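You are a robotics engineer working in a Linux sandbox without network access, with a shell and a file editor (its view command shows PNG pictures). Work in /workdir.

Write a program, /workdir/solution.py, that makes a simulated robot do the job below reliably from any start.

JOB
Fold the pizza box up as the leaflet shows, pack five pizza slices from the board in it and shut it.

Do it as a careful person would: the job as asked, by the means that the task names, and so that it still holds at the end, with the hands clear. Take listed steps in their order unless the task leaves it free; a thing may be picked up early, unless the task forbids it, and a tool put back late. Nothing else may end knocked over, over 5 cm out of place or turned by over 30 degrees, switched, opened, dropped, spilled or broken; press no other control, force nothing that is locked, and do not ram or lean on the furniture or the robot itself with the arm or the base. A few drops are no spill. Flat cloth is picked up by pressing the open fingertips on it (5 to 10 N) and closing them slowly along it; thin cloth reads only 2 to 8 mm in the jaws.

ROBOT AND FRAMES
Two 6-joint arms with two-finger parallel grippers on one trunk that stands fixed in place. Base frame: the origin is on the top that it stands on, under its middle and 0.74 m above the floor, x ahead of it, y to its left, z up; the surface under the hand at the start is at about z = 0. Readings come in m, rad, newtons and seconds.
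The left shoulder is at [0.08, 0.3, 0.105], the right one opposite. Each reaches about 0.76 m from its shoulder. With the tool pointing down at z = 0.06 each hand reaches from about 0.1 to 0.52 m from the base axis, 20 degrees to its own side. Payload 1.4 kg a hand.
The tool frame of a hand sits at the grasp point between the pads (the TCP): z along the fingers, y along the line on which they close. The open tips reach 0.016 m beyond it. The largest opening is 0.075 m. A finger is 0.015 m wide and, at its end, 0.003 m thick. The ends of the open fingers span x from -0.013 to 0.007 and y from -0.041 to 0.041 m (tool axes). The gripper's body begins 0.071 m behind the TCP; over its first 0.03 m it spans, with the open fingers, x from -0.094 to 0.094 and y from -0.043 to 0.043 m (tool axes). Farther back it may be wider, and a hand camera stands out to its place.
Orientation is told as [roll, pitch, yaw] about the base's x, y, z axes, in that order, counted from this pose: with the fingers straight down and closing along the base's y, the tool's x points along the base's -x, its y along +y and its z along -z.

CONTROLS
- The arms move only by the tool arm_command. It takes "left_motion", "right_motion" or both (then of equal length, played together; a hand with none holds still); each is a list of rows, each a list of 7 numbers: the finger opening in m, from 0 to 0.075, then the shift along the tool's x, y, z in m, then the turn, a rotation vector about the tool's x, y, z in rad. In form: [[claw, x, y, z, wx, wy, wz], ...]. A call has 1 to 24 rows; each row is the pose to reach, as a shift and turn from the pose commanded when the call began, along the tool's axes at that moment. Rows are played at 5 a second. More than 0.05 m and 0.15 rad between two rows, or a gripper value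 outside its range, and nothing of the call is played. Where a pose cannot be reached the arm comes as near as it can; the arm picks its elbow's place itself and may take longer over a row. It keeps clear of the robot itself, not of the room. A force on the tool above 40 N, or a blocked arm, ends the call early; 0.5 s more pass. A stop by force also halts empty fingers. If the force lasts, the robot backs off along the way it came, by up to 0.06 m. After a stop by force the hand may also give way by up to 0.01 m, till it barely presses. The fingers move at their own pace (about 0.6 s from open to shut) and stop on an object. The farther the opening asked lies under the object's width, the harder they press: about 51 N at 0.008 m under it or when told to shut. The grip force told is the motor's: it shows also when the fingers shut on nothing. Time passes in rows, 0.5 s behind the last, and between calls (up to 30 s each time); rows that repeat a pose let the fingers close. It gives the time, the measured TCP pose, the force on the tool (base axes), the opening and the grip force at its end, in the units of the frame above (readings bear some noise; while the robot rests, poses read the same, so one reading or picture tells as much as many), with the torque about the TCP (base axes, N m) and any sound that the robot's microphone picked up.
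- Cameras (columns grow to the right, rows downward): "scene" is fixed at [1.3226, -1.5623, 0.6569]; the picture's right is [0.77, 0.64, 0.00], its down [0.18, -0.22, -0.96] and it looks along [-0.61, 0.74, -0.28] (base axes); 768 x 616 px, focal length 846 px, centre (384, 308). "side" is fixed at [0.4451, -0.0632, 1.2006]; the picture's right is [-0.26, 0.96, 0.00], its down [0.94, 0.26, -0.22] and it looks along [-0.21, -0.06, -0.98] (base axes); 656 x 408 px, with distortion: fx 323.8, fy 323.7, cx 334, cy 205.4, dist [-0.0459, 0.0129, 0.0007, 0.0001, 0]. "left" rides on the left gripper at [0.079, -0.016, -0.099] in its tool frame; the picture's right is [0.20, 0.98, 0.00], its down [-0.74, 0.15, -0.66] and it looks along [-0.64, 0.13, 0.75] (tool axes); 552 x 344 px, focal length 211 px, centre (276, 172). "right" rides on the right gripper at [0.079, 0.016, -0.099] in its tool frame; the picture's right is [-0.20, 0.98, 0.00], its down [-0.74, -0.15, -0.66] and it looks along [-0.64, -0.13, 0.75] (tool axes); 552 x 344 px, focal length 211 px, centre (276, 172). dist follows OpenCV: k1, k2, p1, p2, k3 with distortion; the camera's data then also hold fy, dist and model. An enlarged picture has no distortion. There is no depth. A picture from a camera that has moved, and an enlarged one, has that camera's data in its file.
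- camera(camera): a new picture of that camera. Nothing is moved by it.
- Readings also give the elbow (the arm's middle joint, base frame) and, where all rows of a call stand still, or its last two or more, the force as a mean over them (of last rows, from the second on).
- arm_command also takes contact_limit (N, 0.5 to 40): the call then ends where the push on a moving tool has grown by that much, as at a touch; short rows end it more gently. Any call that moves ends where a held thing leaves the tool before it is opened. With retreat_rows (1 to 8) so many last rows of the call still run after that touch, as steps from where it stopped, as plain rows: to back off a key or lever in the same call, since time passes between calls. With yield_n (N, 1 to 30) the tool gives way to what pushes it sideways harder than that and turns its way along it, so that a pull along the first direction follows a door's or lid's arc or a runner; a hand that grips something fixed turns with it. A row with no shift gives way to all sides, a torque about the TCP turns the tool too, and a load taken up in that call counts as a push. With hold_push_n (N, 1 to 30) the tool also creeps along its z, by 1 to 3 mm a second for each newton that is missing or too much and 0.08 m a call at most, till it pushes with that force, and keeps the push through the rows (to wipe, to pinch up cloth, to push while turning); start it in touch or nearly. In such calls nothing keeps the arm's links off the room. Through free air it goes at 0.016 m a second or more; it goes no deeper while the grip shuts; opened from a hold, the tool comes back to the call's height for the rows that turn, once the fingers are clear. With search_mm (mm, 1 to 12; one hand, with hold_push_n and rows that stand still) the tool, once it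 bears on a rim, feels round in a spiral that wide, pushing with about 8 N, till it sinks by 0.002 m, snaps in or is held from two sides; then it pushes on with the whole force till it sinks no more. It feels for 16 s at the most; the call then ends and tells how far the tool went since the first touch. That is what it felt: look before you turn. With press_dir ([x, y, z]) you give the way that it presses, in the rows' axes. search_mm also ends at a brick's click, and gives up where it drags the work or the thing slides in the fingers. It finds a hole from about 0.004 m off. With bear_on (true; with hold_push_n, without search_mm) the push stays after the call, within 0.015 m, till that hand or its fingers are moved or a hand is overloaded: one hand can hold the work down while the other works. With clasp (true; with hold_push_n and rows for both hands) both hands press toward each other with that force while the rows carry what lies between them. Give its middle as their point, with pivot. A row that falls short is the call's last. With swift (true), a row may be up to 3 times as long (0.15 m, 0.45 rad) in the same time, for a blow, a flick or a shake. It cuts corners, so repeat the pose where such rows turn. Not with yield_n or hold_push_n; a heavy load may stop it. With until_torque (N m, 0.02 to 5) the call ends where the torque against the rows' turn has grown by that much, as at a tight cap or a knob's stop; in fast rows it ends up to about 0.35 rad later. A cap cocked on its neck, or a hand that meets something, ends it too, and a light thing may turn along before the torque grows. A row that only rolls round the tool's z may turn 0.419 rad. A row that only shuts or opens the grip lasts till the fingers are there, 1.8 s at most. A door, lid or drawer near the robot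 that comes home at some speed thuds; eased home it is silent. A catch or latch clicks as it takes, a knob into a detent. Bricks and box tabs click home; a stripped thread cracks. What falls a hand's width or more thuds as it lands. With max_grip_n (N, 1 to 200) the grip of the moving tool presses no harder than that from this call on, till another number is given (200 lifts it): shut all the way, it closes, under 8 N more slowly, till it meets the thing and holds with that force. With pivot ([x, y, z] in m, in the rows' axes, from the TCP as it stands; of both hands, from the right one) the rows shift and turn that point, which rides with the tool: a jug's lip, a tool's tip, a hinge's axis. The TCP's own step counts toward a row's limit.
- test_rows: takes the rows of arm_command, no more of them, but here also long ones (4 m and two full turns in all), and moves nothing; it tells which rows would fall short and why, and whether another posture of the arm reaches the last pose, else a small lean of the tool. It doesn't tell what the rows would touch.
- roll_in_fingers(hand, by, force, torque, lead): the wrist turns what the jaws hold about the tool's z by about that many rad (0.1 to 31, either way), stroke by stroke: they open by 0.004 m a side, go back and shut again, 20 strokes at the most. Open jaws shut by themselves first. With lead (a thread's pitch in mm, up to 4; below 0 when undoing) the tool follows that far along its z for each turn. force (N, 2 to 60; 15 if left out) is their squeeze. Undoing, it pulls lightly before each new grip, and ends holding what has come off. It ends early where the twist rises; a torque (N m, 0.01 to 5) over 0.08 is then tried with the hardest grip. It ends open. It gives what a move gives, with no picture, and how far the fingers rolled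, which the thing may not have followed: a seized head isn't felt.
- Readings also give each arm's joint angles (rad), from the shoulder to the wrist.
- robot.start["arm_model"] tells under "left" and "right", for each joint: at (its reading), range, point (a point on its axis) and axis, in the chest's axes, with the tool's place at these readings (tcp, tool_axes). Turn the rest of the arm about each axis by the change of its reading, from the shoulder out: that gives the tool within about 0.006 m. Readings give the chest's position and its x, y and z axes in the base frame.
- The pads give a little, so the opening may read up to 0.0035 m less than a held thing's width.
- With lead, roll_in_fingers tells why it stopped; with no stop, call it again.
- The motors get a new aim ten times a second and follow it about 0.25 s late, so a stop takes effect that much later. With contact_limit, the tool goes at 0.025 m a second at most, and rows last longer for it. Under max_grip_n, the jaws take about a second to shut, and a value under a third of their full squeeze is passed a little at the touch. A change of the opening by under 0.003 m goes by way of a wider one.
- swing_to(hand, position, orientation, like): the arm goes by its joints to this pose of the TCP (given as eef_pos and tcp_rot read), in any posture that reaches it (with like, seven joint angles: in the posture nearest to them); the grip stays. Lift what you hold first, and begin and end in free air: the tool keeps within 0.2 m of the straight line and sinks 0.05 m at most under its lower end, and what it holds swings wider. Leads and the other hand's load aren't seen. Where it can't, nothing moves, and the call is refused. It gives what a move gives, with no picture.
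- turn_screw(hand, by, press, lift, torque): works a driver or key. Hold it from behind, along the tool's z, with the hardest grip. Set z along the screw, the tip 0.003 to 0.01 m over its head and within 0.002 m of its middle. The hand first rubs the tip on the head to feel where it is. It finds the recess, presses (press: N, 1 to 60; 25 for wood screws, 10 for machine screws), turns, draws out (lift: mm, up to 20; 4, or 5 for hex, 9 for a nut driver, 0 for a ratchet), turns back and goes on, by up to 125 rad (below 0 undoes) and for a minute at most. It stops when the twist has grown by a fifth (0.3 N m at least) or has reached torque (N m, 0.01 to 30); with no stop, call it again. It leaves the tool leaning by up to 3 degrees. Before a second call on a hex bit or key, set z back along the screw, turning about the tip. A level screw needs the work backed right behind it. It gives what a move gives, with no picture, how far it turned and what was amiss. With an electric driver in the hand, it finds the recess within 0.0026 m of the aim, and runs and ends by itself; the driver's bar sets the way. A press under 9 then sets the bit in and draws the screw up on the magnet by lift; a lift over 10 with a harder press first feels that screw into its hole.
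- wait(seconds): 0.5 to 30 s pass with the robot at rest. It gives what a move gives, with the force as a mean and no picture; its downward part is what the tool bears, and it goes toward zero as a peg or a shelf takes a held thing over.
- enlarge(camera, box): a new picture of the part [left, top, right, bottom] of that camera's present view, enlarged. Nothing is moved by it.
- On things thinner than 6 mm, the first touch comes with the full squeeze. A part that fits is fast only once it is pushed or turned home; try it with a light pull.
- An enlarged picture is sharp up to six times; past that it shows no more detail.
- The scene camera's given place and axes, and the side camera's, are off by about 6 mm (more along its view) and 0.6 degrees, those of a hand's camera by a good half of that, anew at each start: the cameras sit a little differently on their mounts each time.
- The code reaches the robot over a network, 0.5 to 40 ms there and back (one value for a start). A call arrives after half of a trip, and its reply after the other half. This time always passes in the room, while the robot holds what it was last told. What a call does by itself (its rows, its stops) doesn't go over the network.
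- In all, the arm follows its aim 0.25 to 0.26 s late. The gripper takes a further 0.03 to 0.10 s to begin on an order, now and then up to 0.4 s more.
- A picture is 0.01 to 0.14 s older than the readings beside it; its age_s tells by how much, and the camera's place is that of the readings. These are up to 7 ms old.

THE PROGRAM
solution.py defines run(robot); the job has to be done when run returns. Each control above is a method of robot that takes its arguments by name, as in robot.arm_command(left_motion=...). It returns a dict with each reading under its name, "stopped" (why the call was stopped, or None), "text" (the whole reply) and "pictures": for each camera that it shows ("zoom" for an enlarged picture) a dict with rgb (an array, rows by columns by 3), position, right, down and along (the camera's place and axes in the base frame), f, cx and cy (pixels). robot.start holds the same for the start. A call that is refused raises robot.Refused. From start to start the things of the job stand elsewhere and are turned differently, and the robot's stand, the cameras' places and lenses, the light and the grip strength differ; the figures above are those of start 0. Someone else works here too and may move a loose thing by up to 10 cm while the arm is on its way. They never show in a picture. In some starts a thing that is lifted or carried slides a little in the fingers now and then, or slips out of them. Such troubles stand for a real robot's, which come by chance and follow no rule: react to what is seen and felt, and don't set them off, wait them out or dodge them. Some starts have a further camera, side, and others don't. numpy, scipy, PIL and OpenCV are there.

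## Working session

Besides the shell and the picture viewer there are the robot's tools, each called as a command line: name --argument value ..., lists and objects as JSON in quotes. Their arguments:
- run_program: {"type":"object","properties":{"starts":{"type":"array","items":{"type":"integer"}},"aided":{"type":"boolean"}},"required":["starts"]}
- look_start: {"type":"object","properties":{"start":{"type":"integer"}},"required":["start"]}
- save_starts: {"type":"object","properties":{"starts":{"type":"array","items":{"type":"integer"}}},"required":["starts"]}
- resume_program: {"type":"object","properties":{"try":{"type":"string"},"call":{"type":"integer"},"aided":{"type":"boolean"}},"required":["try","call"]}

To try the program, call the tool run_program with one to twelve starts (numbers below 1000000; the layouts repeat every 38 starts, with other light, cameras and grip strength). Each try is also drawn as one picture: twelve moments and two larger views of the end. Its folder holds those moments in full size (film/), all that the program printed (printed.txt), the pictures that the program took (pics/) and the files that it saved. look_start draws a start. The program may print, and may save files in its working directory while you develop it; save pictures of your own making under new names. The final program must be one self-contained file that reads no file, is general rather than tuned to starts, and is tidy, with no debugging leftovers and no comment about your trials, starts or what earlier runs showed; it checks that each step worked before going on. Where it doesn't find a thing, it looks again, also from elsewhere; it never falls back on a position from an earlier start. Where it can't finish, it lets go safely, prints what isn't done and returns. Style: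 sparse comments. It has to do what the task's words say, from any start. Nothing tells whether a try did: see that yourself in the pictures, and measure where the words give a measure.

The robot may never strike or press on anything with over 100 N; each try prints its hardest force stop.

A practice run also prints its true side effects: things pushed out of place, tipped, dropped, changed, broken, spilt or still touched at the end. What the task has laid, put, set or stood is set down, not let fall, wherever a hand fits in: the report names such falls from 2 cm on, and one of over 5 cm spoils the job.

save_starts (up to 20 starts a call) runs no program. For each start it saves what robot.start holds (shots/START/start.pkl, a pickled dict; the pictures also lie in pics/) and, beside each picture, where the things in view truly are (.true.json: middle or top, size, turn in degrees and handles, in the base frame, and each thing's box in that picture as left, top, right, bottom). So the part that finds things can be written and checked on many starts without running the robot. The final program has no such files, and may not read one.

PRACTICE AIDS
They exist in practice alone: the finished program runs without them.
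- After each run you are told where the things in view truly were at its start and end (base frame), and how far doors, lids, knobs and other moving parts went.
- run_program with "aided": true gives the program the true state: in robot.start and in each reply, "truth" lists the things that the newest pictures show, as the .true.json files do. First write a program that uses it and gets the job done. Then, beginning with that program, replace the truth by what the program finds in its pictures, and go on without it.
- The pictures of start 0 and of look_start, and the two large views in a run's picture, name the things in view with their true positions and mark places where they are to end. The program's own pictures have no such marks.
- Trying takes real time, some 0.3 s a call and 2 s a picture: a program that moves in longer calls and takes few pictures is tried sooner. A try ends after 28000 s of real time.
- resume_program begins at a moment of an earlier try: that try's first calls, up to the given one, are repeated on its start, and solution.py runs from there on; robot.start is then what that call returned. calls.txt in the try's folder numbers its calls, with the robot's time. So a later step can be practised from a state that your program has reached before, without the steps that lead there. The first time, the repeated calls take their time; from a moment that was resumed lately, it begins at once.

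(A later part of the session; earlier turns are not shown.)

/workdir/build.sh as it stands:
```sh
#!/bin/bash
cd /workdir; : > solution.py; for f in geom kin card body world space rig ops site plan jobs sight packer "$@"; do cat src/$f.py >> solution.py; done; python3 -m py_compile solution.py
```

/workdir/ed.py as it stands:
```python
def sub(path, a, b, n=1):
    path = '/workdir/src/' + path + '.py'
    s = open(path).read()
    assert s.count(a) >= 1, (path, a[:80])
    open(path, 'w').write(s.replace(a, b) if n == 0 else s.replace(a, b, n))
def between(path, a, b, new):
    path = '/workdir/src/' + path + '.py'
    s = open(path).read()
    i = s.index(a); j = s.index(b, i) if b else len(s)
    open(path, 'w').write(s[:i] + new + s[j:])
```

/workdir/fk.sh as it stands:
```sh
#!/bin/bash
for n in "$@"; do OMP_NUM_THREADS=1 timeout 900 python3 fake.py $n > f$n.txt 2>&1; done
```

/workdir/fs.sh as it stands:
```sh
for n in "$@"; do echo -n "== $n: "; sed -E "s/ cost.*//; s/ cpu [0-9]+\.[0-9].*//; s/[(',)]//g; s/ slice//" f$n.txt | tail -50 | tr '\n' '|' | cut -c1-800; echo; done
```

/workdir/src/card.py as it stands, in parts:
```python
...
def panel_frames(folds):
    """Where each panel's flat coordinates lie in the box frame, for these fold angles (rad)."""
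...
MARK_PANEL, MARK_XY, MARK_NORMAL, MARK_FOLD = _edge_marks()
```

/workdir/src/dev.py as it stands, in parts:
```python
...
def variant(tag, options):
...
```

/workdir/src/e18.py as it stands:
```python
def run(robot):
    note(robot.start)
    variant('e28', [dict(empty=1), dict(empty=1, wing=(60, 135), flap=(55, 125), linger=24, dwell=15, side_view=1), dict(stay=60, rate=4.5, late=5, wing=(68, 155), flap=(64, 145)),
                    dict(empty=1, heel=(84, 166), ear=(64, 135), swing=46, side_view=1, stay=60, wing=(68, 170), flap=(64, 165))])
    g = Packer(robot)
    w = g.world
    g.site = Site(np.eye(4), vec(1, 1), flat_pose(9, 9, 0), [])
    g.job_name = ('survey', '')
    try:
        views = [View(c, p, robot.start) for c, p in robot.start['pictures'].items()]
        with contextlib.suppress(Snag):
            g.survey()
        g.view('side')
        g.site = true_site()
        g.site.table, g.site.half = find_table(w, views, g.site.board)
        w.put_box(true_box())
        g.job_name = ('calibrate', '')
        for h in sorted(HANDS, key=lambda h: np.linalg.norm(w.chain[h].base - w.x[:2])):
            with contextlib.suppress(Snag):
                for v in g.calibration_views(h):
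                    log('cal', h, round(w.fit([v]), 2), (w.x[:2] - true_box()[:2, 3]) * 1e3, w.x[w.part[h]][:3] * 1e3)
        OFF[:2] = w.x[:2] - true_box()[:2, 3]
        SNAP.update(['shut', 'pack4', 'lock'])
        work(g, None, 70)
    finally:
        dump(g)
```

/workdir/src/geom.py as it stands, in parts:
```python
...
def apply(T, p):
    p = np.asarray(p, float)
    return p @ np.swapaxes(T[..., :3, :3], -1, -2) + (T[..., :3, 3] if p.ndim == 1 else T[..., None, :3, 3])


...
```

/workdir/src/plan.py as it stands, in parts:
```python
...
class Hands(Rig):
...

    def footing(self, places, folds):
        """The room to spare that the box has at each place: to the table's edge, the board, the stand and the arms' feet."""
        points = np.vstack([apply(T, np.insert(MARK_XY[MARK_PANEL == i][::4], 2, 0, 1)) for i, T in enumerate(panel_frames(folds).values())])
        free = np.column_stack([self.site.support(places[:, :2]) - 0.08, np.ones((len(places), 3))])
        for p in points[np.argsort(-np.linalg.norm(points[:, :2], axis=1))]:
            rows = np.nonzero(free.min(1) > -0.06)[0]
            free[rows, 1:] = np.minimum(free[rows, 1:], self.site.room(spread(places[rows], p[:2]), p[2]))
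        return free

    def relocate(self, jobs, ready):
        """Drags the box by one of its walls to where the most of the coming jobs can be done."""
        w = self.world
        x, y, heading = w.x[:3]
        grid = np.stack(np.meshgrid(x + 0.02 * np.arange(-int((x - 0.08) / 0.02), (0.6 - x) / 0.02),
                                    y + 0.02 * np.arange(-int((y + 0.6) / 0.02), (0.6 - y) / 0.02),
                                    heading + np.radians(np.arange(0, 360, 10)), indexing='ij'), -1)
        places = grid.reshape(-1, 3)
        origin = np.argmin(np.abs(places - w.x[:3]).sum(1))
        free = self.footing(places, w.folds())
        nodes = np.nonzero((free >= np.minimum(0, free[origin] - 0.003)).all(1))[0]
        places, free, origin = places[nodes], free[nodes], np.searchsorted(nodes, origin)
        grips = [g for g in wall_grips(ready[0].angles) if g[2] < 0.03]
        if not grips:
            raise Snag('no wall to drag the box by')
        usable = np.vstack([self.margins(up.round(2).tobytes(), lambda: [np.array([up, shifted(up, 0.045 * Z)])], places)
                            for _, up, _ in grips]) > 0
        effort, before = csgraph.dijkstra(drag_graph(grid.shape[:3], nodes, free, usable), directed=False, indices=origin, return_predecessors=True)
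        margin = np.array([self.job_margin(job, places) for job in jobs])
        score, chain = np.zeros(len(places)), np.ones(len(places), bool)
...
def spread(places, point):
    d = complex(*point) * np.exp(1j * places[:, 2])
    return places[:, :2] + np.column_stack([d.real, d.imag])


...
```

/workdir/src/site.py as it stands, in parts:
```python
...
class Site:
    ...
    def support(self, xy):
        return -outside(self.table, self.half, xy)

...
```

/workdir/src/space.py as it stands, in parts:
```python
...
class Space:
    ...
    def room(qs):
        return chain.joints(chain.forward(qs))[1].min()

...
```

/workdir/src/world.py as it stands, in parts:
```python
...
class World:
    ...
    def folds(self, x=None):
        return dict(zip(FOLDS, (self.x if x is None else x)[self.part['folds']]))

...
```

```bash
cd /workdir && cat src/world.py src/space.py src/body.py
```

```text
def nudge(x):
    return pose(x[:3], turn(x[3:6], 1.0))


def read_pose(reply, hand):
    return pose(reply[hand + '_eef_pos'], Rotation.from_euler('xyz', reply[hand + '_tcp_rot']).as_matrix() @ DOWN)


def read_joints(reply, hand):
    return np.array(reply[hand + '_joint angles'])[[0, 1, 3, 4, 5, 6]]


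def weight_torques(chain, q):
    F = chain.frames(q)
    p = [apply(T, a) for T, a in zip(F, chain.point)]
    tool = F[-1] @ chain.home
    loads = [(1, 1.3, (p[1] + p[2]) / 2), (2, 0.9, (p[2] + p[3]) / 2), (3, 0.45, p[4]),
             (4, 0.4, apply(tool, (-0.044, 0, -0.16))), (5, 0.6, apply(tool, (-0.035, 0, -0.085)))]
    tau = np.zeros(6)
    for j in range(1, 6):
        arm = sum(m * (c - p[j]) for link, m, c in loads if link >= j)
        a = F[j][:3, :3] @ chain.axis[j]
        tau[j] = 9.81 * (arm[0] * a[1] - arm[1] * a[0])
    return tau


class View:
    """One picture, with the robot's readings at that time."""

    def __init__(self, camera, picture, reply):
        self.camera, self.reply = camera, reply
        self.rgb = picture['rgb']
        self.f, self.centre = picture['f'], vec(picture['cx'], picture['cy']) - 0.5
        if 'dist' in picture:
            K = np.array([[self.f, 0, self.centre[0]], [0, picture.get('fy', self.f), self.centre[1]], [0, 0, 1]])
            K2 = K.copy()
            K2[1, 1] = self.f
            self.rgb = cv2.undistort(self.rgb, K, np.array(picture['dist'], float), None, K2)
        u, _, vt = np.linalg.svd(np.column_stack([picture['right'], picture['down'], picture['along']]))
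        self.told = pose(picture['position'], u @ vt)
        self.log = np.log(self.rgb.astype(np.float32) + 12)
        self.gray = self.log.mean(2)
        self.size = vec(*self.gray.shape[::-1])
        self.slip = np.zeros(6)
        self.hidden = None

    def project(self, eye, points):
        q = (points - eye[:3, 3]) @ eye[:3, :3]
        return q[..., :2] / np.maximum(q[..., 2:], 1e-3) * self.f + self.centre, q[..., 2]

    def within(self, uv, margin=0):
        return ((uv > margin) & (uv < self.size - 1 - margin)).all(-1)

    def sample(self, image, uv, outside=np.nan):
        uv = np.clip(uv, -1e4, 1e4).astype(np.float32)
        return cv2.remap(image, uv[..., 0], uv[..., 1], cv2.INTER_LINEAR, borderValue=(outside,) * 4)


class World:
    """A running estimate of the box's place and folds, and of the errors of the arms and cameras."""

    ARM = [0.005] * 3 + [0.015] * 3 + [0.015] * 3 + [0.05] * 3 + [0.002, 0.003, 0.006, 0.004] + [0.004] * 2
    LENS = [0.003] * 3 + [0.005] * 3
    FIXED = [0.01] * 3 + [0.012] * 3
    SLIP = vec(0.0005, 0.0005, 0.0005, 0.002, 0.002, 0.002)

    def __init__(self, start):
        self.chain = {h: Chain(start, h) for h in HANDS}
        parts = {'box': [0.0] * 6, 'folds': [0.0] * len(FOLDS), 'scene': self.FIXED, 'side': self.FIXED}
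        for h in HANDS:
            parts[h + ' arm'], parts[h] = self.ARM, self.LENS
        ends = np.cumsum([len(p) for p in parts.values()])
        self.part = {k: np.arange(e - len(p), e) for (k, p), e in zip(parts.items(), ends)}
        self.x = np.zeros(ends[-1])
        self.P = np.diag(np.concatenate(list(parts.values())) ** 2)

    def box(self, x=None):
        b = (self.x if x is None else x)[self.part['box']]
        return flat_pose(b[0], b[1], b[2]) @ nudge([0, 0, b[3], b[4], b[5], 0])

    def folds(self, x=None):
        return dict(zip(FOLDS, (self.x if x is None else x)[self.part['folds']]))

    def fold(self, name):
        return self.x[self.index(name)]

    def index(self, name):
        return self.part['folds'][FOLDS.index(name)]

    def assume(self, i, value, spread):
        self.x[i] = value
        self.P[i, :] = self.P[:, i] = 0
        self.P[i, i] = np.square(spread)

    def put_box(self, T, shift=0.01, twist=0.03):
        self.assume(self.part['box'], [T[0, 3], T[1, 3], yaw_of(T), 0, 0, 0], [shift, shift, twist, 0, 0, 0])

    def loosen(self, shift, twist):
        i = self.part['box'][:3]
        self.P[i, i] += np.square([shift, shift, twist])

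    def joint_error(self, hand, tau, x):
        e = x[self.part[hand + ' arm']]
        d = e[6:12].copy()
        d[1:5] += e[12:16] * (tau[1:5] - (6, 3.5, 0, 0))
        d[3:5] += e[16:18] * np.tanh(tau[3:5] / 0.05)
        return d

    def tool(self, hand, reply, x=None, tau=None):
        """Where the tool truly is at these readings."""
        x = self.x if x is None else x
        chain, q = self.chain[hand], read_joints(reply, hand)
        tau = weight_torques(chain, q) if tau is None else tau
        true = nudge(x[self.part[hand + ' arm']]) @ chain.forward(q + self.joint_error(hand, tau, x))
        return true @ inv(chain.forward(q)) @ read_pose(reply, hand)

    def felt(self, hand, reply, spot, height, spread):
        """Takes in that this spot of the tool bears on something of known height."""
        z = apply(self.tool(hand, reply), spot)[2]
        J = np.zeros(len(self.x))
        for i in self.part[hand + ' arm']:
            x = self.x.copy()
            x[i] += 1e-5
            J[i] = (apply(self.tool(hand, reply, x), spot)[2] - z) / 1e-5
        gain = self.P @ J / (J @ self.P @ J + spread ** 2)
        self.x = self.x + gain * (height - z)
        self.P = self.P - np.outer(gain, J @ self.P)

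    def motor_joints(self, hand, Ts):
        """The joint readings at which the tool truly is at these poses."""
        chain = self.chain[hand]
        q = chain.joints(inv(nudge(self.x[self.part[hand + ' arm']])) @ np.asarray(Ts))[0]
        return np.array([a - self.joint_error(hand, weight_torques(chain, a), self.x) for a in q])

    def reach(self, hand, Ts):
        """The posture at each of these true poses, and the room that the arm has there."""
        error = self.joint_error(hand, vec(0, 6, 3.5, 0, 0, 0), self.x)
        q, room = self.chain[hand].joints(Ts, error)
        return q + error, room

    def eye(self, view, x=None, slip=None):
        x = self.x if x is None else x
        slip = view.slip if slip is None else slip
        error = nudge(x[self.part[view.camera]])
        if view.camera not in HANDS:
            return view.told @ error @ nudge(slip * 0.2)
        mount = inv(read_pose(view.reply, view.camera)) @ view.told
        return self.tool(view.camera, view.reply, x) @ nudge(slip) @ mount @ error

    def robot_mask(self, view):
        if view.hidden is None:
            view.hidden = self.draw_robot(view)
        return view.hidden

    def draw_robot(self, view):
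        eye = self.eye(view)
        hulls = [capsule_hull(*c) for c in POST]
        for h in HANDS:
            tool = self.tool(h, view.reply)
            pieces = finger_pieces(view.reply[h + '_width']) + [RAIL]
            capsules = arm_capsules(self.chain[h], read_joints(view.reply, h))
            if h == view.camera:
                capsules = capsules[:3]
            else:
                pieces += [MOTOR, MOUNT]
            hulls += [apply(tool, p) for p in pieces] + [capsule_hull(*c) for c in capsules]
        mask = np.zeros(view.gray.shape, np.uint8)
        for points in hulls:
            depth = (points - eye[:3, 3]) @ eye[:3, 2] - 0.02
            front, behind = np.nonzero(depth > 0)[0], np.nonzero(depth <= 0)[0]
            if not len(front):
                continue
            cuts = [points[i] + (points[j] - points[i]) * depth[i] / (depth[i] - depth[j]) for i in front for j in behind]
            uv = view.project(eye, np.array(list(points[front]) + cuts))[0]
            cv2.fillConvexPoly(mask, cv2.convexHull(np.clip(uv, -2e4, 2e4).astype(np.int32)), 1)
        return cv2.dilate(mask, np.ones((7, 7), np.uint8)).astype(np.float32)

    def frames(self, x=None):
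        box = self.box(x)
        return np.array([box @ T for T in panel_frames(self.folds(x)).values()])

    def marks(self, view, x=None):
        """The edge points that this view should show."""
        x = self.x if x is None else x
        eye, frames = self.eye(view, x), self.frames(x)
        local = np.einsum('pji,pj->pi', frames[:, :3, :3], eye[:3, 3] - frames[:, :3, 3])
        seen_from = local[MARK_PANEL]
        upper = seen_from[:, 2] > THICK / 2
        place = np.column_stack([MARK_XY, np.where(upper, THICK, 0.0)])
        ray = seen_from - place
        length = np.linalg.norm(ray, axis=1)
        R = frames[MARK_PANEL, :3, :3]
        points = np.einsum('nij,nj->ni', R, place) + frames[MARK_PANEL, :3, 3]
        angle = np.abs(x[self.part['folds']])[MARK_FOLD]
        crease = MARK_FOLD >= 0
        ridge = crease & (angle < 0.2)
        keep = ~crease | (ridge & upper & (MARK_PANEL == MARK_FOLD + 1)) | (crease & ~upper & (angle > 0.9))
        keep &= np.abs(ray[:, 2]) > 0.1 * length
        uv, depth = view.project(eye, points)
        keep &= (depth > 0.03) & view.within(uv, -20)
        index = np.nonzero(keep)[0]
        clear = np.ones(len(index), bool)
        for i, name in enumerate(NAMES):
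            p = (points[index] - frames[i, :3, 3]) @ frames[i, :3, :3]
            a, b = p[:, 2] - THICK / 2, local[i, 2] - THICK / 2
            through = np.nonzero((a * b < 0) & (MARK_PANEL[index] != i))[0]
            s = (a[through] / (a[through] - b))[:, None]
            clear[through[inside(PANELS[name]['outline'], p[through, :2] * (1 - s) + local[i, :2] * s)]] = False
        index = index[clear]
        out = np.einsum('nij,nj->ni', R[index, :, :2], MARK_NORMAL[index])
        along = view.project(eye, points[index] + 0.001 * np.cross(R[index, :, 2], out))[0] - uv[index]
        across = view.project(eye, points[index] + 0.001 * out)[0] - uv[index]
        scale = np.linalg.norm(along, axis=1) + 1e-9
        normal = along[:, ::-1] * (1, -1) / scale[:, None]
        width = (across * normal).sum(1)
        band = (ray[index, :2] * MARK_NORMAL[index]).sum(1) / length[index] * THICK * view.f / depth[index]
        return dict(index=index, place=place[index], uv=uv[index], normal=normal * np.sign(width)[:, None], width=np.abs(width),
                    weight=np.minimum(1, scale), ridge=ridge[index], cut=~crease[index], band=band)

    def evidence(self, view, m, reach):
        """How much each place across each mark looks like that edge, in half pixels; and where it can't be seen."""
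        pad = 24
        steps = np.arange(-2 * reach - pad, 2 * reach + pad + 1) / 2
        line = m['uv'][:, None] + m['normal'][:, None] * steps[:, None]
        along = m['normal'][:, None, ::-1] * (1, -1)
        profile = np.mean([view.sample(view.gray, line + k * along) for k in (-2, 0, 2)], 0)
        blind = ndimage.maximum_filter1d(np.isnan(profile) | (view.sample(self.robot_mask(view), line, 1) > 0), 7)
        profile = np.nan_to_num(profile, nan=4.0)
        slope = 2 * ndimage.gaussian_filter1d(profile, 1.5, order=1)
        rising = np.where(m['cut'] & (m['band'] > 1), 0.0, np.where(m['cut'], 0.6, 0.8))[:, None]
        strength = np.maximum(np.tanh(-slope / 0.09), rising * np.tanh(slope / 0.09)) ** 2
        peak = np.abs(slope)
        for sigma, rows in ((2.5, m['width'] < 0.9), (4.5, (m['width'] >= 0.9) & (m['width'] < 1.6)), (7.0, m['width'] >= 1.6)):
            rows = rows & m['ridge']
            dip = ndimage.gaussian_filter1d(profile[rows] - profile[rows].mean(1, keepdims=True), sigma, order=2) * sigma ** 2
            even = np.abs(ndimage.gaussian_filter1d(profile[rows], sigma, order=1) * sigma) < 0.04
            strength[rows] = 0.5 * np.tanh(np.maximum(dip, 0) / 0.02) ** 2 * (dip < 0.07) * even
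            peak[rows] = dip
        strength *= (peak >= np.roll(peak, 1, 1)) & (peak > np.roll(peak, -1, 1)) & ~blind
        return strength[:, pad:-pad], blind[:, pad:-pad]

    def slopes(self, view, m):
        """How far each mark moves across its edge per unit of each unknown, and of the view's own slip."""
        def pixels(frames, eye):
            T = frames[MARK_PANEL[m['index']]]
            points = np.einsum('nij,nj->ni', T[:, :3, :3], m['place']) + T[:, :3, 3]
            return (view.project(eye, points)[0] * m['normal']).sum(1)

        frames, eye = self.frames(), self.eye(view)
        now = pixels(frames, eye)
        J = np.zeros((len(now), len(self.x) + 6))
        shape = np.r_[self.part['box'], self.part['folds']]
        for i in np.r_[shape, self.part[view.camera], self.part.get(view.camera + ' arm', [])].astype(int):
            if self.P[i, i] > 0:
                x = self.x.copy()
                x[i] += 1e-5
                J[:, i] = ((pixels(self.frames(x), eye) if i in shape else pixels(frames, self.eye(view, x))) - now) / 1e-5
        for i, d in enumerate(np.eye(6)):
            J[:, len(self.x) + i] = (pixels(frames, self.eye(view, slip=view.slip + 1e-5 * d)) - now) / 1e-5
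        return J

    def fit(self, views):
        """Moves the estimate to where the pictures show the card's edges. Gives the share of them found."""
        n, x0 = len(self.x), self.x.copy()
        value, basis = np.linalg.eigh(self.P)
        root = linalg.block_diag((basis * np.sqrt(np.maximum(value, 0)))[:, value > 1e-14], *[np.diag(self.SLIP)] * len(views))
        z = np.zeros(root.shape[1])
        rng = np.random.default_rng(0)
        for stage, most in enumerate((70, 12, 5)):
            sets = [(k, v, m) for k, v in enumerate(views) for m in [self.marks(v)] if len(m['index']) > 5]
            if not sets:
                self.x = x0
                return 0.0
            rows = []
            for k, v, m in sets:
                J = self.slopes(v, m)
                rows.append(J[:, :n] @ root[:n] + J[:, n:] @ root[n + 6 * k:n + 6 * k + 6])
            A = np.vstack(rows)
            spread = np.percentile(np.linalg.norm(A, axis=1), 90)
            reach = int(np.clip(3 * spread, 5, most))
            strength, blind = (np.vstack(a) for a in zip(*[self.evidence(v, m, reach) for _, v, m in sets]))
            weight = np.concatenate([m['weight'] for _, _, m in sets])
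            u, s, vt = np.linalg.svd(A, full_matrices=False)
            vt = vt[s > 0.05]
            tries = 1 if stage == 2 else int(np.clip(2 * reach, 8, 120))
            start = rng.normal(size=(tries, len(vt))) * min(0.9, reach / spread / 3)
            start[0] = 0
            step, H, found, at = self.climb(A @ vt.T, strength, weight, reach, vt @ z, start)
            z = z + vt.T @ step
            self.x = x0 + root[:n] @ z
            for k, v in enumerate(views):
                v.slip = root[n + 6 * k:n + 6 * k + 6] @ z
        weight = weight * ~blind[np.arange(len(at)), at] * np.concatenate([m['cut'] for _, _, m in sets])
        share = (weight * found).sum() / (weight.sum() + 5)
        if share < 0.3:
            self.x = x0
            for v in views:
                v.slip = np.zeros(6)
        else:
            gain = root[:n] @ vt.T
            self.P = self.P - gain @ (np.eye(len(H)) - np.linalg.inv(H)) @ gain.T
        return share

    @staticmethod
    def climb(A, strength, weight, reach, z, steps):
        places = np.arange(-2 * reach, 2 * reach + 1) / 2
        rows = np.arange(len(A))
        for blur in np.geomspace(max(1.2, reach / 5), 0.9 if reach < 8 else 1.5, 4):
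            kernel = np.exp(-0.5 * (np.arange(-int(6 * blur), int(6 * blur) + 1) / 2 / blur) ** 2)
            mass = ndimage.correlate1d(strength, kernel, mode='constant')
            moment = ndimage.correlate1d(strength * places, kernel, mode='constant')
            for _ in range(4):
                at = np.clip(np.round(2 * (steps @ A.T + reach)).astype(int), 0, len(places) - 1)
                a = mass[rows, at]
                pull = weight * a / (a + 0.15) * 0.25 / blur ** 2
                H = (A.T * pull[:, None].astype(np.float32)) @ A + np.eye(A.shape[1])
                steps = np.linalg.solve(H, ((pull * moment[rows, at] / (a + 1e-9)) @ A - z)[..., None])[..., 0]
            score = 0.5 * (weight * np.minimum(a, 1)).sum(1) - 0.5 * ((z + steps) ** 2).sum(1)
            order = np.argsort(-score)[:max(3, len(steps) // 2)]
            steps = steps[order]
        best = order[0]
        return steps[0], H[best], np.minimum(a[best], 1), at[best]


# The gripper as balls (x, y, z, radius in tool axes): one closed finger, and the body.
FINGER_BALLS = np.array([(x, y, z, r) for xs, y, z, r in [
    ((1,), 1.5, 12, 4), ((2, -12), 3, 2, 5), ((2, -11, -24), 4, -10, 5.5), ((0, -18, -37), 7, -24, 8), ((-3, -28, -55), 10, -38, 11),
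    ((-5, -42, -80), 12, -50, 12)] for x in xs]) / 1000
BODY_BALLS = np.array([(x, y, -65, 12) for x in (-83, -57, -31, -4) for y in (-36, -12, 12, 36)]
                      + [(-53, 0, z, 44) for z in (-110, -150, -190)] + [(x, 0, -110, 27) for x in (10, 42, 74)]) / 1000
FINGERS = 2 * len(FINGER_BALLS)
HAND_BALLS = np.vstack([FINGER_BALLS, FINGER_BALLS * (1, -1, 1, 1), BODY_BALLS])
SPREAD = np.outer(np.sign(HAND_BALLS[:, 1]) * (np.arange(len(HAND_BALLS)) < FINGERS), (0, 0.5, 0, 0))


def carried(Ts, balls):
    centres = apply(Ts, balls[..., :3])
    return np.concatenate([centres, np.broadcast_to(balls[..., 3:], centres.shape[:-1] + (1,))], -1)


def string_of_balls(capsules, counts, extra=0.0):
    return np.concatenate([np.concatenate([a + (b - a) * s, np.full(a.shape[:-1] + (1,), r + extra)], -1)[..., None, :]
                           for (a, b, r), n in zip(capsules, counts) for s in np.linspace(0, 1, n)], -2)


def hand_balls(Ts, jaw):
    return carried(Ts, HAND_BALLS + np.asarray(jaw)[..., None, None] * SPREAD)


def arm_balls(chain, qs, jaw):
    """Fingers, gripper body and arm, for a stack of postures."""
    arm = string_of_balls(arm_capsules(chain, qs)[2:], (6, 2, 5, 2, 2), 0.006)
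    return np.concatenate([hand_balls(chain.forward(qs), jaw), arm[..., 1:, :]], -2)


class Space:
    """Things to keep clear of: slabs (frame, low corner, high corner) and balls."""

    def __init__(self, slabs=(), balls=None):
        self.slabs = list(slabs)
        balls = np.zeros((0, 4)) if balls is None else balls.reshape(-1, 4)
        self.trees = [(r, spatial.cKDTree(balls[balls[:, 3] == r, :3])) for r in np.unique(balls[:, 3])]

    def clearance(self, balls):
        """The free distance around each ball."""
        centre = balls[..., :3]
        free = np.ones(centre.shape[:-1])
        for T, low, high in self.slabs:
            p = (centre - T[:3, 3]) @ T[:3, :3]
            free = np.minimum(free, np.linalg.norm(np.maximum(np.maximum(low - p, p - high), 0), axis=-1))
        for r, tree in self.trees:
            free = np.minimum(free, tree.query(centre, distance_upper_bound=r + 0.12)[0] - r)
        return free - balls[..., 3]


TABLE_SLAB = (np.eye(4), vec(-2, -2, -1), vec(2, 2, 0))
POST_BALLS = string_of_balls(POST, (2, 16), 0.003)


def card_slabs(box, folds, without=()):
    return [(box @ T, vec(*PANELS[name]['outline'].min(0), 0), vec(*PANELS[name]['outline'].max(0), THICK))
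            for name, T in panel_frames(folds).items() if name not in without]


def lying(folds):
    return [name for name, T in panel_frames(folds).items() if apply(T, np.insert(PANELS[name]['outline'], 2, 0, 1))[:, 2].max() < 0.008]


def joint_path(postures, step=0.07):
    out = [postures[0][None]]
    for a, b in zip(postures, postures[1:]):
        out.append(np.linspace(a, b, 1 + max(1, math.ceil(np.abs(b - a).max() / step)))[1:])
    return np.vstack(out)


def free_path(chain, space, qa, qb, jaw, load=None):
    """Postures that lead from qa to qb through free air, or None."""
    low, high = chain.range[:, 0] + 0.1, chain.range[:, 1] - 0.1

    def free(qs):
        balls = arm_balls(chain, qs, jaw)
        return space.clearance(balls if load is None else np.concatenate([balls, carried(chain.forward(qs), load)], -2))

    def room(qs):
        return chain.joints(chain.forward(qs))[1].min()

    def raised(q, by):
        up = chain.joints([shifted(chain.forward(q), by * Z)])[0][0]
        return np.clip(np.r_[up[:5], q[5]], low, high)

    def routes():
        rng = np.random.default_rng(1)
        yield []
        for top in (0.08, 0.11, 0.15, 0.2, 0.26):
            yield [raised(q, max(0.0, top - chain.forward(q)[2, 3])) for q in (qa, qb)]
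        for k in range(100):
            middle = np.clip((qa + qb) / 2 + rng.normal(size=6) * (0.2 + k / 100), low, high)
            yield [raised(qa, rng.uniform(0, 0.12)), raised(middle, rng.uniform(0, 0.2)), raised(qb, rng.uniform(0, 0.12))]

    ends, least = free(np.array([qa, qb])) - 0.003, min(0.07, room(np.array([qa, qb])) - 0.02)
    for margin in (0.015, 0.006):
        for route in routes():
            qs = joint_path([qa, *route, qb])
            gone = np.r_[0, np.cumsum(np.abs(np.diff(qs, axis=0)).max(1))][:, None]
            need = np.minimum(margin, np.minimum(ends[0] + margin * gone, ends[1] + margin * (gone[-1] - gone)))
            if room(qs) >= least and (free(qs) >= need).all():
                return [qa, *route, qb]


HANDS = ('left', 'right')
TIP = 0.016
# Convex pieces of one finger, closed, on the tool's +y side, and of the gripper's body (tool axes).
FINGER = [np.array([(x, y, z) for x0, x1, t, z in piece for x in (x0, x1) for y in (0, t)]) / 1000 for piece in (
    [(-4, 6, 3, 16), (-27, 7, 8, -8)], [(-27, 7, 8, -8), (-52, 7, 17, -32)], [(-52, 7, 17, -32), (-92, 7, 24, -43), (-92, 7, 24, -56)])]


def block(lo, hi):
    return np.array([(x, y, z) for x in (lo[0], hi[0]) for y in (lo[1], hi[1]) for z in (lo[2], hi[2])], float)


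RAIL, MOTOR, MOUNT = (block(*corners) for corners in GRIPPER[1:])
POST = [(vec(0, 0, 0.005), vec(0, 0, 0.07), 0.05), (vec(0, 0, 0.07), vec(-0.16, 0, 0.62), 0.025)]


def finger_pieces(opening):
    return [(p + (0, opening / 2, 0)) * (1, s, 1) for p in FINGER for s in (1, -1)]


def arm_capsules(chain, q):
    p = [apply(T, a) for T, a in zip(chain.frames(q), chain.point)]
    wrist = apply(chain.forward(q), chain.wrist)
    return [(p[0] * (1, 1, 0), p[0], 0.042), (p[0], p[1], 0.052), (p[1], p[2], 0.04), (p[2], p[2] + 0.3 * (p[3] - p[2]), 0.078),
            (p[2], p[3], 0.055), (p[3], wrist, 0.045), (wrist, wrist + 1.6 * (p[4] - wrist), 0.042)]


def capsule_hull(a, b, r):
    ball = np.vstack([np.eye(3), -np.eye(3), block(-np.ones(3), np.ones(3)) / 3 ** 0.5]) * r * 1.15
    return np.vstack([a + ball, b + ball])
```

```bash
cd /workdir && cat src/kin.py fake.py plot.py ed.py brief.py
```

```text
# The gripper as boxes in the tool's axes: fingers, rail, motor and camera.
GRIPPER = np.array([((-50, -45, -54), (7, 45, 16)), ((-94, -47, -75), (7, 47, -54)), ((-94, -33, -200), (-12, 33, -75)),
                    ((-12, -28, -122), (98, 28, -88))]) / 1000


class Chain:
    """Closed-form kinematics of one arm, measured off the robot's own arm model."""

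    def __init__(self, start, hand):
        m = start['arm_model'][hand]
        chest = vec(*start['chest position'])
        use = [0, 1, 3, 4, 5, 6]
        self.at = np.array(m['at'])[use]
        self.range = np.array(m['range'])[use]
        self.point = np.array(m['point'])[use] + chest
        self.axis = np.array([unit(vec(*a)) for a in np.array(m['axis'])[use]])
        u, _, vt = np.linalg.svd(np.array(m['tool_axes']).T)
        self.home = pose(chest + m['tcp'], u @ vt)
        self.twist = np.zeros((6, 4, 4))
        self.twist[:, :3, :3] = np.cross(np.eye(3), self.axis[:, None])
        self.twist[:, :3, 3] = np.cross(self.point, self.axis)
        self.base = self.point[0, :2]
        self.sign = np.sign([self.axis[0, 2], 1, 1, 1, 1, 1])
        out = np.cross(self.axis[1], Z)
        self.yaw0 = math.atan2(out[1], out[0]) - self.sign[0] * self.at[0]
        n = np.cross(self.axis[4], self.axis[5])
        s = np.linalg.solve(np.column_stack([self.axis[4], -self.axis[5], n]), self.point[5] - self.point[4])
        wrist = self.point[4] + s[0] * self.axis[4]
        self.wrist = apply(inv(self.home), wrist)
        plane = [complex(p[2], (p[:2] - self.base) @ out[:2]) for p in (*self.point[1:4], wrist)]
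        self.shoulder = plane[0]
        self.links = np.diff(plane)
        self.rest = turn(Z, -self.yaw0 - self.sign[0] * self.at[0])
        self.tilt_axis = self.rest @ self.axis[4]
        self.roll_axis = self.rest @ self.axis[5]

    def frames(self, q):
        """How each link has moved from the model's posture; for one posture or a stack of them."""
        d = (np.asarray(q) - self.at)[..., None, None]
        T = np.eye(4) + np.sin(d) * self.twist + (1 - np.cos(d)) * (self.twist @ self.twist)
        return list(itertools.accumulate(np.moveaxis(T, -3, 0), np.matmul))

    def forward(self, q):
        return self.frames(q)[-1] @ self.home

    def jacobian(self, q):
        F = self.frames(q)
        axis = np.array([T[:3, :3] @ a for T, a in zip(F, self.axis)])
        point = np.array([apply(T, p) for T, p in zip(F, self.point)])
        return np.hstack([np.cross(axis, (F[-1] @ self.home)[:3, 3] - point), axis]).T

    def joints(self, Ts, error=0.0):
        """Joint readings for a stack of tool poses, and how far each pose is from the arm's limits (rad)."""
        Ts = np.asarray(Ts)
        R = Ts[:, :3, :3]
        w = Ts[:, :3, 3] + R @ self.wrist
        d = w[:, :2] - self.base
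        yaw = np.arctan2(d[:, 1], d[:, 0])
        out = np.column_stack([np.cos(yaw), np.sin(yaw), 0 * yaw])
        side = np.cross(Z, out)
        z = R[:, :, 2]
        lean = np.arcsin(np.clip((z * side).sum(1), -1, 1))
        pitch = np.arctan2((z * out).sum(1), z[:, 2]) % (2 * math.pi)
        z0 = self.rest @ self.home[:3, 2]
        swing = pitch - math.atan2(z0[0], z0[2]) % (2 * math.pi)
        a, b, c = self.links
        reach = w[:, 2] + 1j * np.hypot(*d.T) - c * np.exp(1j * swing) - self.shoulder
        cos = (np.abs(reach) ** 2 - abs(a) ** 2 - abs(b) ** 2) / (2 * abs(a) * abs(b))
        bend = np.arccos(np.clip(cos, -1, 1))
        d3 = bend - np.angle(b / a)
        d2 = np.angle(reach / (a + b * np.exp(1j * d3)))
        q = np.empty((len(Ts), 6))
        q[:, 0] = self.sign[0] * wrap(yaw - self.yaw0)
        q[:, 1] = self.at[1] + d2
        q[:, 2] = self.at[2] + d3
        q[:, 3] = self.at[3] + wrap(swing - d2 - d3)
        q[:, 4] = self.at[4] + np.sign(self.tilt_axis[0]) * (lean - math.asin(z0[1]))
        x = np.cross(side, z)
        x /= np.maximum(np.linalg.norm(x, axis=1, keepdims=True), 1e-9)
        roll = np.arctan2((np.cross(x, R[:, :, 0]) * z).sum(1), (x * R[:, :, 0]).sum(1))
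        x0, h0 = unit(np.cross(Y, z0)), self.rest @ self.home[:3, 0]
        roll -= math.atan2(np.cross(x0, h0) @ z0, x0 @ h0)
        q[:, 5] = self.at[5] + np.sign(self.roll_axis @ z0) * wrap(roll)
        q -= error
        room = np.minimum(q - self.range[:, 0], self.range[:, 1] - q).min(1)
        room = np.minimum(room, np.where(cos < 1, bend - 0.25, -0.25 - (cos - 1)))
        close = np.nonzero((np.hypot(*d.T) < 0.27) & (room > 0))[0]
        for share, radius in ((0, 0.062), (0.25, 0.041), (0.5, 0.041)):
            spot = self.shoulder + share * a * np.exp(1j * d2[close, None])
            spot = np.r_[self.base, 0] + spot.imag * out[close] + spot.real * Z - Ts[close, :3, 3]
            spot = np.einsum('nji,nj->ni', R[close], spot)[:, None]
            apart = np.linalg.norm(np.maximum(np.maximum(GRIPPER[:, 0] - spot, spot - GRIPPER[:, 1]), 0), axis=2).min(1)
            room[close] = np.minimum(room[close], 10 * (apart - radius))
        return q, room
"""Kinematic stand-in for the robot, to test the planning."""
import pickle, sys, json, glob, time
for f in 'geom kin card body world space rig ops site plan jobs sight packer dev'.split():
    exec(open(f'/workdir/src/{f}.py').read())
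LOG = sys.stdout
TABLES = {}
def things(n):
    T = {}; sl = {}
    for f in glob.glob(f'/workdir/shots/{n}/pics/*.true.json'):
        for t in json.load(open(f))['things']:
            T[t['name']] = t
            if t['name'] == 'pizza slice': sl[tuple(t['centre'])] = t
    return T, list(sl.values())
class Fake:
    class Refused(Exception): pass
    def __init__(self, n):
        self.start = pickle.load(open(f'/workdir/shots/{n}/start.pkl', 'rb'))
        self.chain = {h: Chain(self.start, h) for h in HANDS}
        self.T = {h: read_pose(self.start, h) for h in HANDS}
        self.w = {h: 0.075 for h in HANDS}
        self.t = 0
    def reply(self):
        r = dict(stopped=None, text='heard: click', time=self.t)
        for h in HANDS:
            r[h + '_eef_pos'] = self.T[h][:3, 3]; r[h + '_tcp_rot'] = Rotation.from_matrix(self.T[h][:3, :3] @ DOWN).as_euler('xyz')
            r[h + '_joint angles'] = np.insert(self.chain[h].joints([self.T[h]])[0][0], 2, 0)
            r[h + '_width'] = self.w[h]; r[h + '_force'] = np.zeros(3); r[h + '_gripper_force'] = 0
        return r
    def arm_command(self, **a):
        for h in HANDS:
            if h + '_motion' in a:
                row = a[h + '_motion'][-1]
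                self.T[h] = self.T[h] @ pose(row[1:4], turn(row[4:], 1.0)); self.w[h] = max(row[0], 0.042 if a.get('max_grip_n') == 6.5 else 0.003)
                self.t += 0.5 + 0.2 * len(a[h + '_motion'])
        return self.reply()
    def swing_to(self, hand, position, orientation, like):
        self.T[hand] = pose(position, Rotation.from_euler('xyz', orientation).as_matrix() @ DOWN)
        return self.reply()
def feel(self, hand, step, spot, height, stay=0):
    self.move(hand, step); return 0.0
Rig.feel = feel
Hands.play = _play
Hands.take_hold = _take
Hands.check_box = lambda self, hand: self.world.box()
Hands.check_slice = lambda self, hand, piece: piece
def setup(n):
    T, sl = things(n)
    g = Hands(Fake(n)); w = g.world
    TRUTH.update(box=T['pizza box'], board=T.get('board') or dict(centre=np.mean([t['centre'] for t in sl],0),yaw=sl[0]['yaw']), slices=sl)
    g.site = true_site()
    g.site.table, g.site.half = pickle.load(open('/workdir/tables.pkl', 'rb'))[n]
    w.put_box(true_box())
    return g
def restore(n):
    g = setup(n)
    a, g.world.x, g.site.slices, g.robot.T, g.robot.w, g.aim0, g.holding = pickle.load(open(f'/workdir/fail{n}.pkl', 'rb'))
    g.now = g.robot.reply()
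    for h in HANDS: g.rebase(h, g.robot.w[h])
    return g, a
def go(n):
    g = setup(n); w = g.world
    a = dict.fromkeys(FOLDS, 0.0)
    picks = None; snags = 0
    for _ in range(70):
        if picks is None or len(picks) != len(g.site.slices): picks = [g.picks(p) for p in g.site.slices]
        jobs = coming_jobs(a, picks)
        if not jobs: print('DONE', round(g.now['time']), 'cpu', round(time.process_time())); break
        t = time.process_time()
        ready = ready_jobs(jobs)
        state = pickle.dumps((a, w.x, g.site.slices, g.robot.T, g.robot.w, None, g.holding))
        try:
            choice = g.choose(ready)
            if choice:
                job, h = choice[:2]
                g.job_name = job.name
                g.perform(*choice)
                a.update(job.after); a.update({k: max(v, choice[2].moves[-1].leaves[k]) if v > 60 else choice[2].moves[-1].leaves[k] for k, v in job.after.items() if job.name[0] == 'crack'})
                for name, v in a.items(): w.assume(w.index(name), rad(v), 0)
                print(f'{job.name[0]} {job.name[1]} {h[0]} cost {choice[2].cost:.1f} t={g.now["time"]:.0f} cpu {time.process_time() - t:.1f}', flush=True)
            else:
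                g.job_name = ('drag', 'box')
                h = g.relocate(jobs, ready)
                print(f'#{h[0]}', *(w.x[:3] * [1e3, 1e3, 57.3]).round().astype(int), f'cpu {time.process_time() - t:.1f}', flush=True)
        except Snag as e:
            print('SNAG', e, [j.name for j in ready], flush=True)
            open(f'/workdir/fail{n}.pkl', 'wb').write(state)
            g.tries[g.job_name] += 1; snags += 1
            if 'place' in str(e) or snags > 3: break
if __name__ == '__main__':
    SAID.add('heard: click'); log = lambda *a: None
    go(int(sys.argv[1]))
"""Top view of a failed planning state."""
import sys
src=open('/workdir/fake.py').read().split("if __name__")[0]; exec(src)
def top(g,a,label=''):
    im=np.full((420,600,3),255,np.uint8)
    px=lambda p: np.int32(np.c_[300-np.array(p)[:,1]*380, 340-np.array(p)[:,0]*380])
    def rect(T,h,c): cv2.polylines(im,[px(apply(T,np.array([(sx*h[0],sy*h[1],0) for sx,sy in((1,1),(1,-1),(-1,-1),(-1,1))])))],True,c,1)
    rect(g.site.table,g.site.half,(150,150,150)); rect(g.site.board,BOARD,(0,100,200))
    for s in g.site.slices: rect(s,SLICE,(0,0,255))
    for T,h in FEET: rect(T,h,(0,0,0))
    for n,T in frames_at(a).items(): cv2.polylines(im,[px(apply(g.world.box()@T,np.insert(PANELS[n]['outline'],2,0,1)))],True,(200,0,0) if n in('front','inner') else (0,130,0),1)
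    cv2.putText(im,label,(5,15),0,0.5,(0,0,0),1)
    return im
if __name__=='__main__':
    ims=[]
    for n in sys.argv[2:]:
        n=int(n)
        g,a=restore(n) if sys.argv[1]=='f' else (setup(n),{})
        ims.append(top(g,a,str(n)))
    while len(ims)%3: ims.append(ims[0]*0)
    cv2.imwrite('pics/m.png',np.vstack([np.hstack(ims[i:i+3]) for i in range(0,len(ims),3)]))
def sub(path, a, b, n=1):
    path = '/workdir/src/' + path + '.py'
    s = open(path).read()
    assert s.count(a) >= 1, (path, a[:80])
    open(path, 'w').write(s.replace(a, b) if n == 0 else s.replace(a, b, n))
def between(path, a, b, new):
    path = '/workdir/src/' + path + '.py'
    s = open(path).read()
    i = s.index(a); j = s.index(b, i) if b else len(s)
    open(path, 'w').write(s[:i] + new + s[j:])
import sys,re,glob
for d in sorted(glob.glob(f'/workdir/runs/{sys.argv[1]}_*')):
    L=open(d+'/log.txt').read().split('\n')
    print('==',d.split('_')[-1],L[0][:90] if L[0].startswith('variant') else '')
    out=[]; st={}; peak={}
    def flush():
        if out and peak: out[-1]+=' '+','.join(f'{k}{peak[k]}>{st[k]}' if peak[k]!=st[k] else f'{k}{st[k]}' for k in peak if abs(peak[k]-b0.get(k,0))>9 or abs(st[k]-b0.get(k,0))>5)
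    b0={}
    for l in L:
        if l.startswith('#'):
            flush(); peak={}; b0=dict(st)
            m=re.match(r"# \('(\w+)', '?([\w+-]+)'?\) (\w)",l)
            out.append(f'{m[1]} {m[2]} {m[3]}:' if m else re.sub(r'\s+',' ',l[2:].split('cpu')[0]))
        elif l.startswith('SNAG') and out: out[-1]+=' SNAG('+(re.search(r'\d+ N',l) or re.search(r'(?<=SNAG).{0,26}',l))[0].strip()+')'
        elif l.startswith('real'): out.append(l)
        elif ' tip=' in l:
            for k,v in re.findall(r' ([a-z]{3,5}[+-]?)=(-?\d+)(?= |$)',l):
                st[k]=int(v); peak[k]=max(peak.get(k,-99),int(v))
    print(' | '.join(out))
```

```bash
cd /workdir && cat > /tmp/e.py <<'EOF'
from ed import *
between('plan', "    def footing(self, places, folds):", "    def relocate(self, jobs, ready):", '''    def footing(self, places, folds, least=-1.0):
        """The room to spare that the box has at each place: to the table's edge, the board, the stand and the arms' feet."""
        points = np.vstack([apply(T, np.insert(MARK_XY[MARK_PANEL == i][::4], 2, 0, 1)) for i, T in enumerate(panel_frames(folds).values())])
        free = np.column_stack([self.site.support(places[:, :2]) - 0.08, np.ones((len(places), 3))])
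        for p in points[np.argsort(-np.linalg.norm(points[:, :2], axis=1))]:
            rows = np.nonzero((free >= least).all(1))[0]
            free[rows, 1:] = np.minimum(free[rows, 1:], self.site.room(spread(places[rows], p[:2]), p[2]))
        return free

''')
sub('plan', '''        free = self.footing(places, w.folds())
        nodes = np.nonzero((free >= np.minimum(0, free[origin] - 0.003)).all(1))[0]
''', '''        least = np.minimum(0, self.footing(places[[origin]], w.folds())[0] - 0.003)
        free = self.footing(places, w.folds(), least)
        nodes = np.nonzero((free >= least).all(1))[0]
''')
sub('e18', "variant('e28', [dict(empty=1), dict(empty=1, wing=(60, 135), flap=(55, 125), linger=24, dwell=15, side_view=1), dict(stay=60, rate=4.5, late=5, wing=(68, 155), flap=(64, 145)),\n                    dict(empty=1, heel=(84, 166), ear=(64, 135), swing=46, side_view=1, stay=60, wing=(68, 170), flap=(64, 165))])",
 "variant('e29', [dict(side_view=1), dict(flap=(55, 135), stay=40, side_view=1), dict(flap=(76, 172), stay=40, home=18, wingtop=180, flat=25),\n                    dict(flap=(64, 150), stay=60, ajar=155, arm=0.6, wingtop=180)])")
EOF
python3 /tmp/e.py && (time ./fk.sh 1 &  ./fk.sh 14; wait)
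```

```text
real	1m8.433s
user	1m7.926s
sys	0m0.182s
```

```bash
cd /workdir && ./fs.sh 1 14; tail -n 12 f1.txt
```

```text
== 1: pry side+ r|pry side- r|press side+ r|press side- r|crack ear+ l|crack heel+ l|crack ear- r|#r 278 -173 161|crack heel- l|tuck heel- r|#r 298 -153 101|pry inner r|raise front l|lock front l|pry flap r|pry wing- r|press flap r|press wing- r|flatten wing- r|#r 398 -93 61|#l 438 -73 41|pry wing+ r|press wing+ r|flatten wing+ r|#l 438 -73 71|#r 378 -73 121|raise lid r|pack0 l|pack1 l|pack2 l|pack3 r|pack4 l|shut lid r|DONE 590 cpu 68|

== 14: pry side+ l|pry side- l|press side+ l|press side- l|crack ear- r|crack heel- r|crack ear+ l|tuck ear+ l|#l 302 84 76|crack heel+ l|tuck heel+ r|pry inner l|raise front l|lock front l|pry wing- r|pry wing+ r|press wing+ r|flatten wing+ r|press wing- r|flatten wing- r|#l 282 104 116|pry flap r|press flap r|#l 302 84 136|raise lid r|pack0 l|pack1 l|pack2 l|pack3 l|pack4 l|shut lid r|DONE 516 cpu 64|

press wing+ r cost 0.4 t=381 cpu 0.2
flatten wing+ r cost 0.0 t=393 cpu 0.2
#l 438 -73 71 cpu 5.3
#r 378 -73 121 cpu 4.1
raise lid r cost 1.2 t=444 cpu 0.8
pack0 slice l cost 0.4 t=471 cpu 0.3
pack1 slice l cost 0.7 t=487 cpu 0.1
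pack2 slice l cost 0.8 t=504 cpu 0.2
pack3 slice r cost 0.0 t=533 cpu 0.4
pack4 slice l cost 0.7 t=553 cpu 0.3
shut lid r cost 1.2 t=590 cpu 1.9
DONE 590 cpu 68
```

```bash
cd /workdir && ./build.sh dbg dev e18 && (nohup nice -n 19 ./fk.sh 0 2 3 4 5 6 7 8 9 10 11 12 13 15 16 17 18 19 > /dev/null 2>&1 &)
```

```text
(no output)
```

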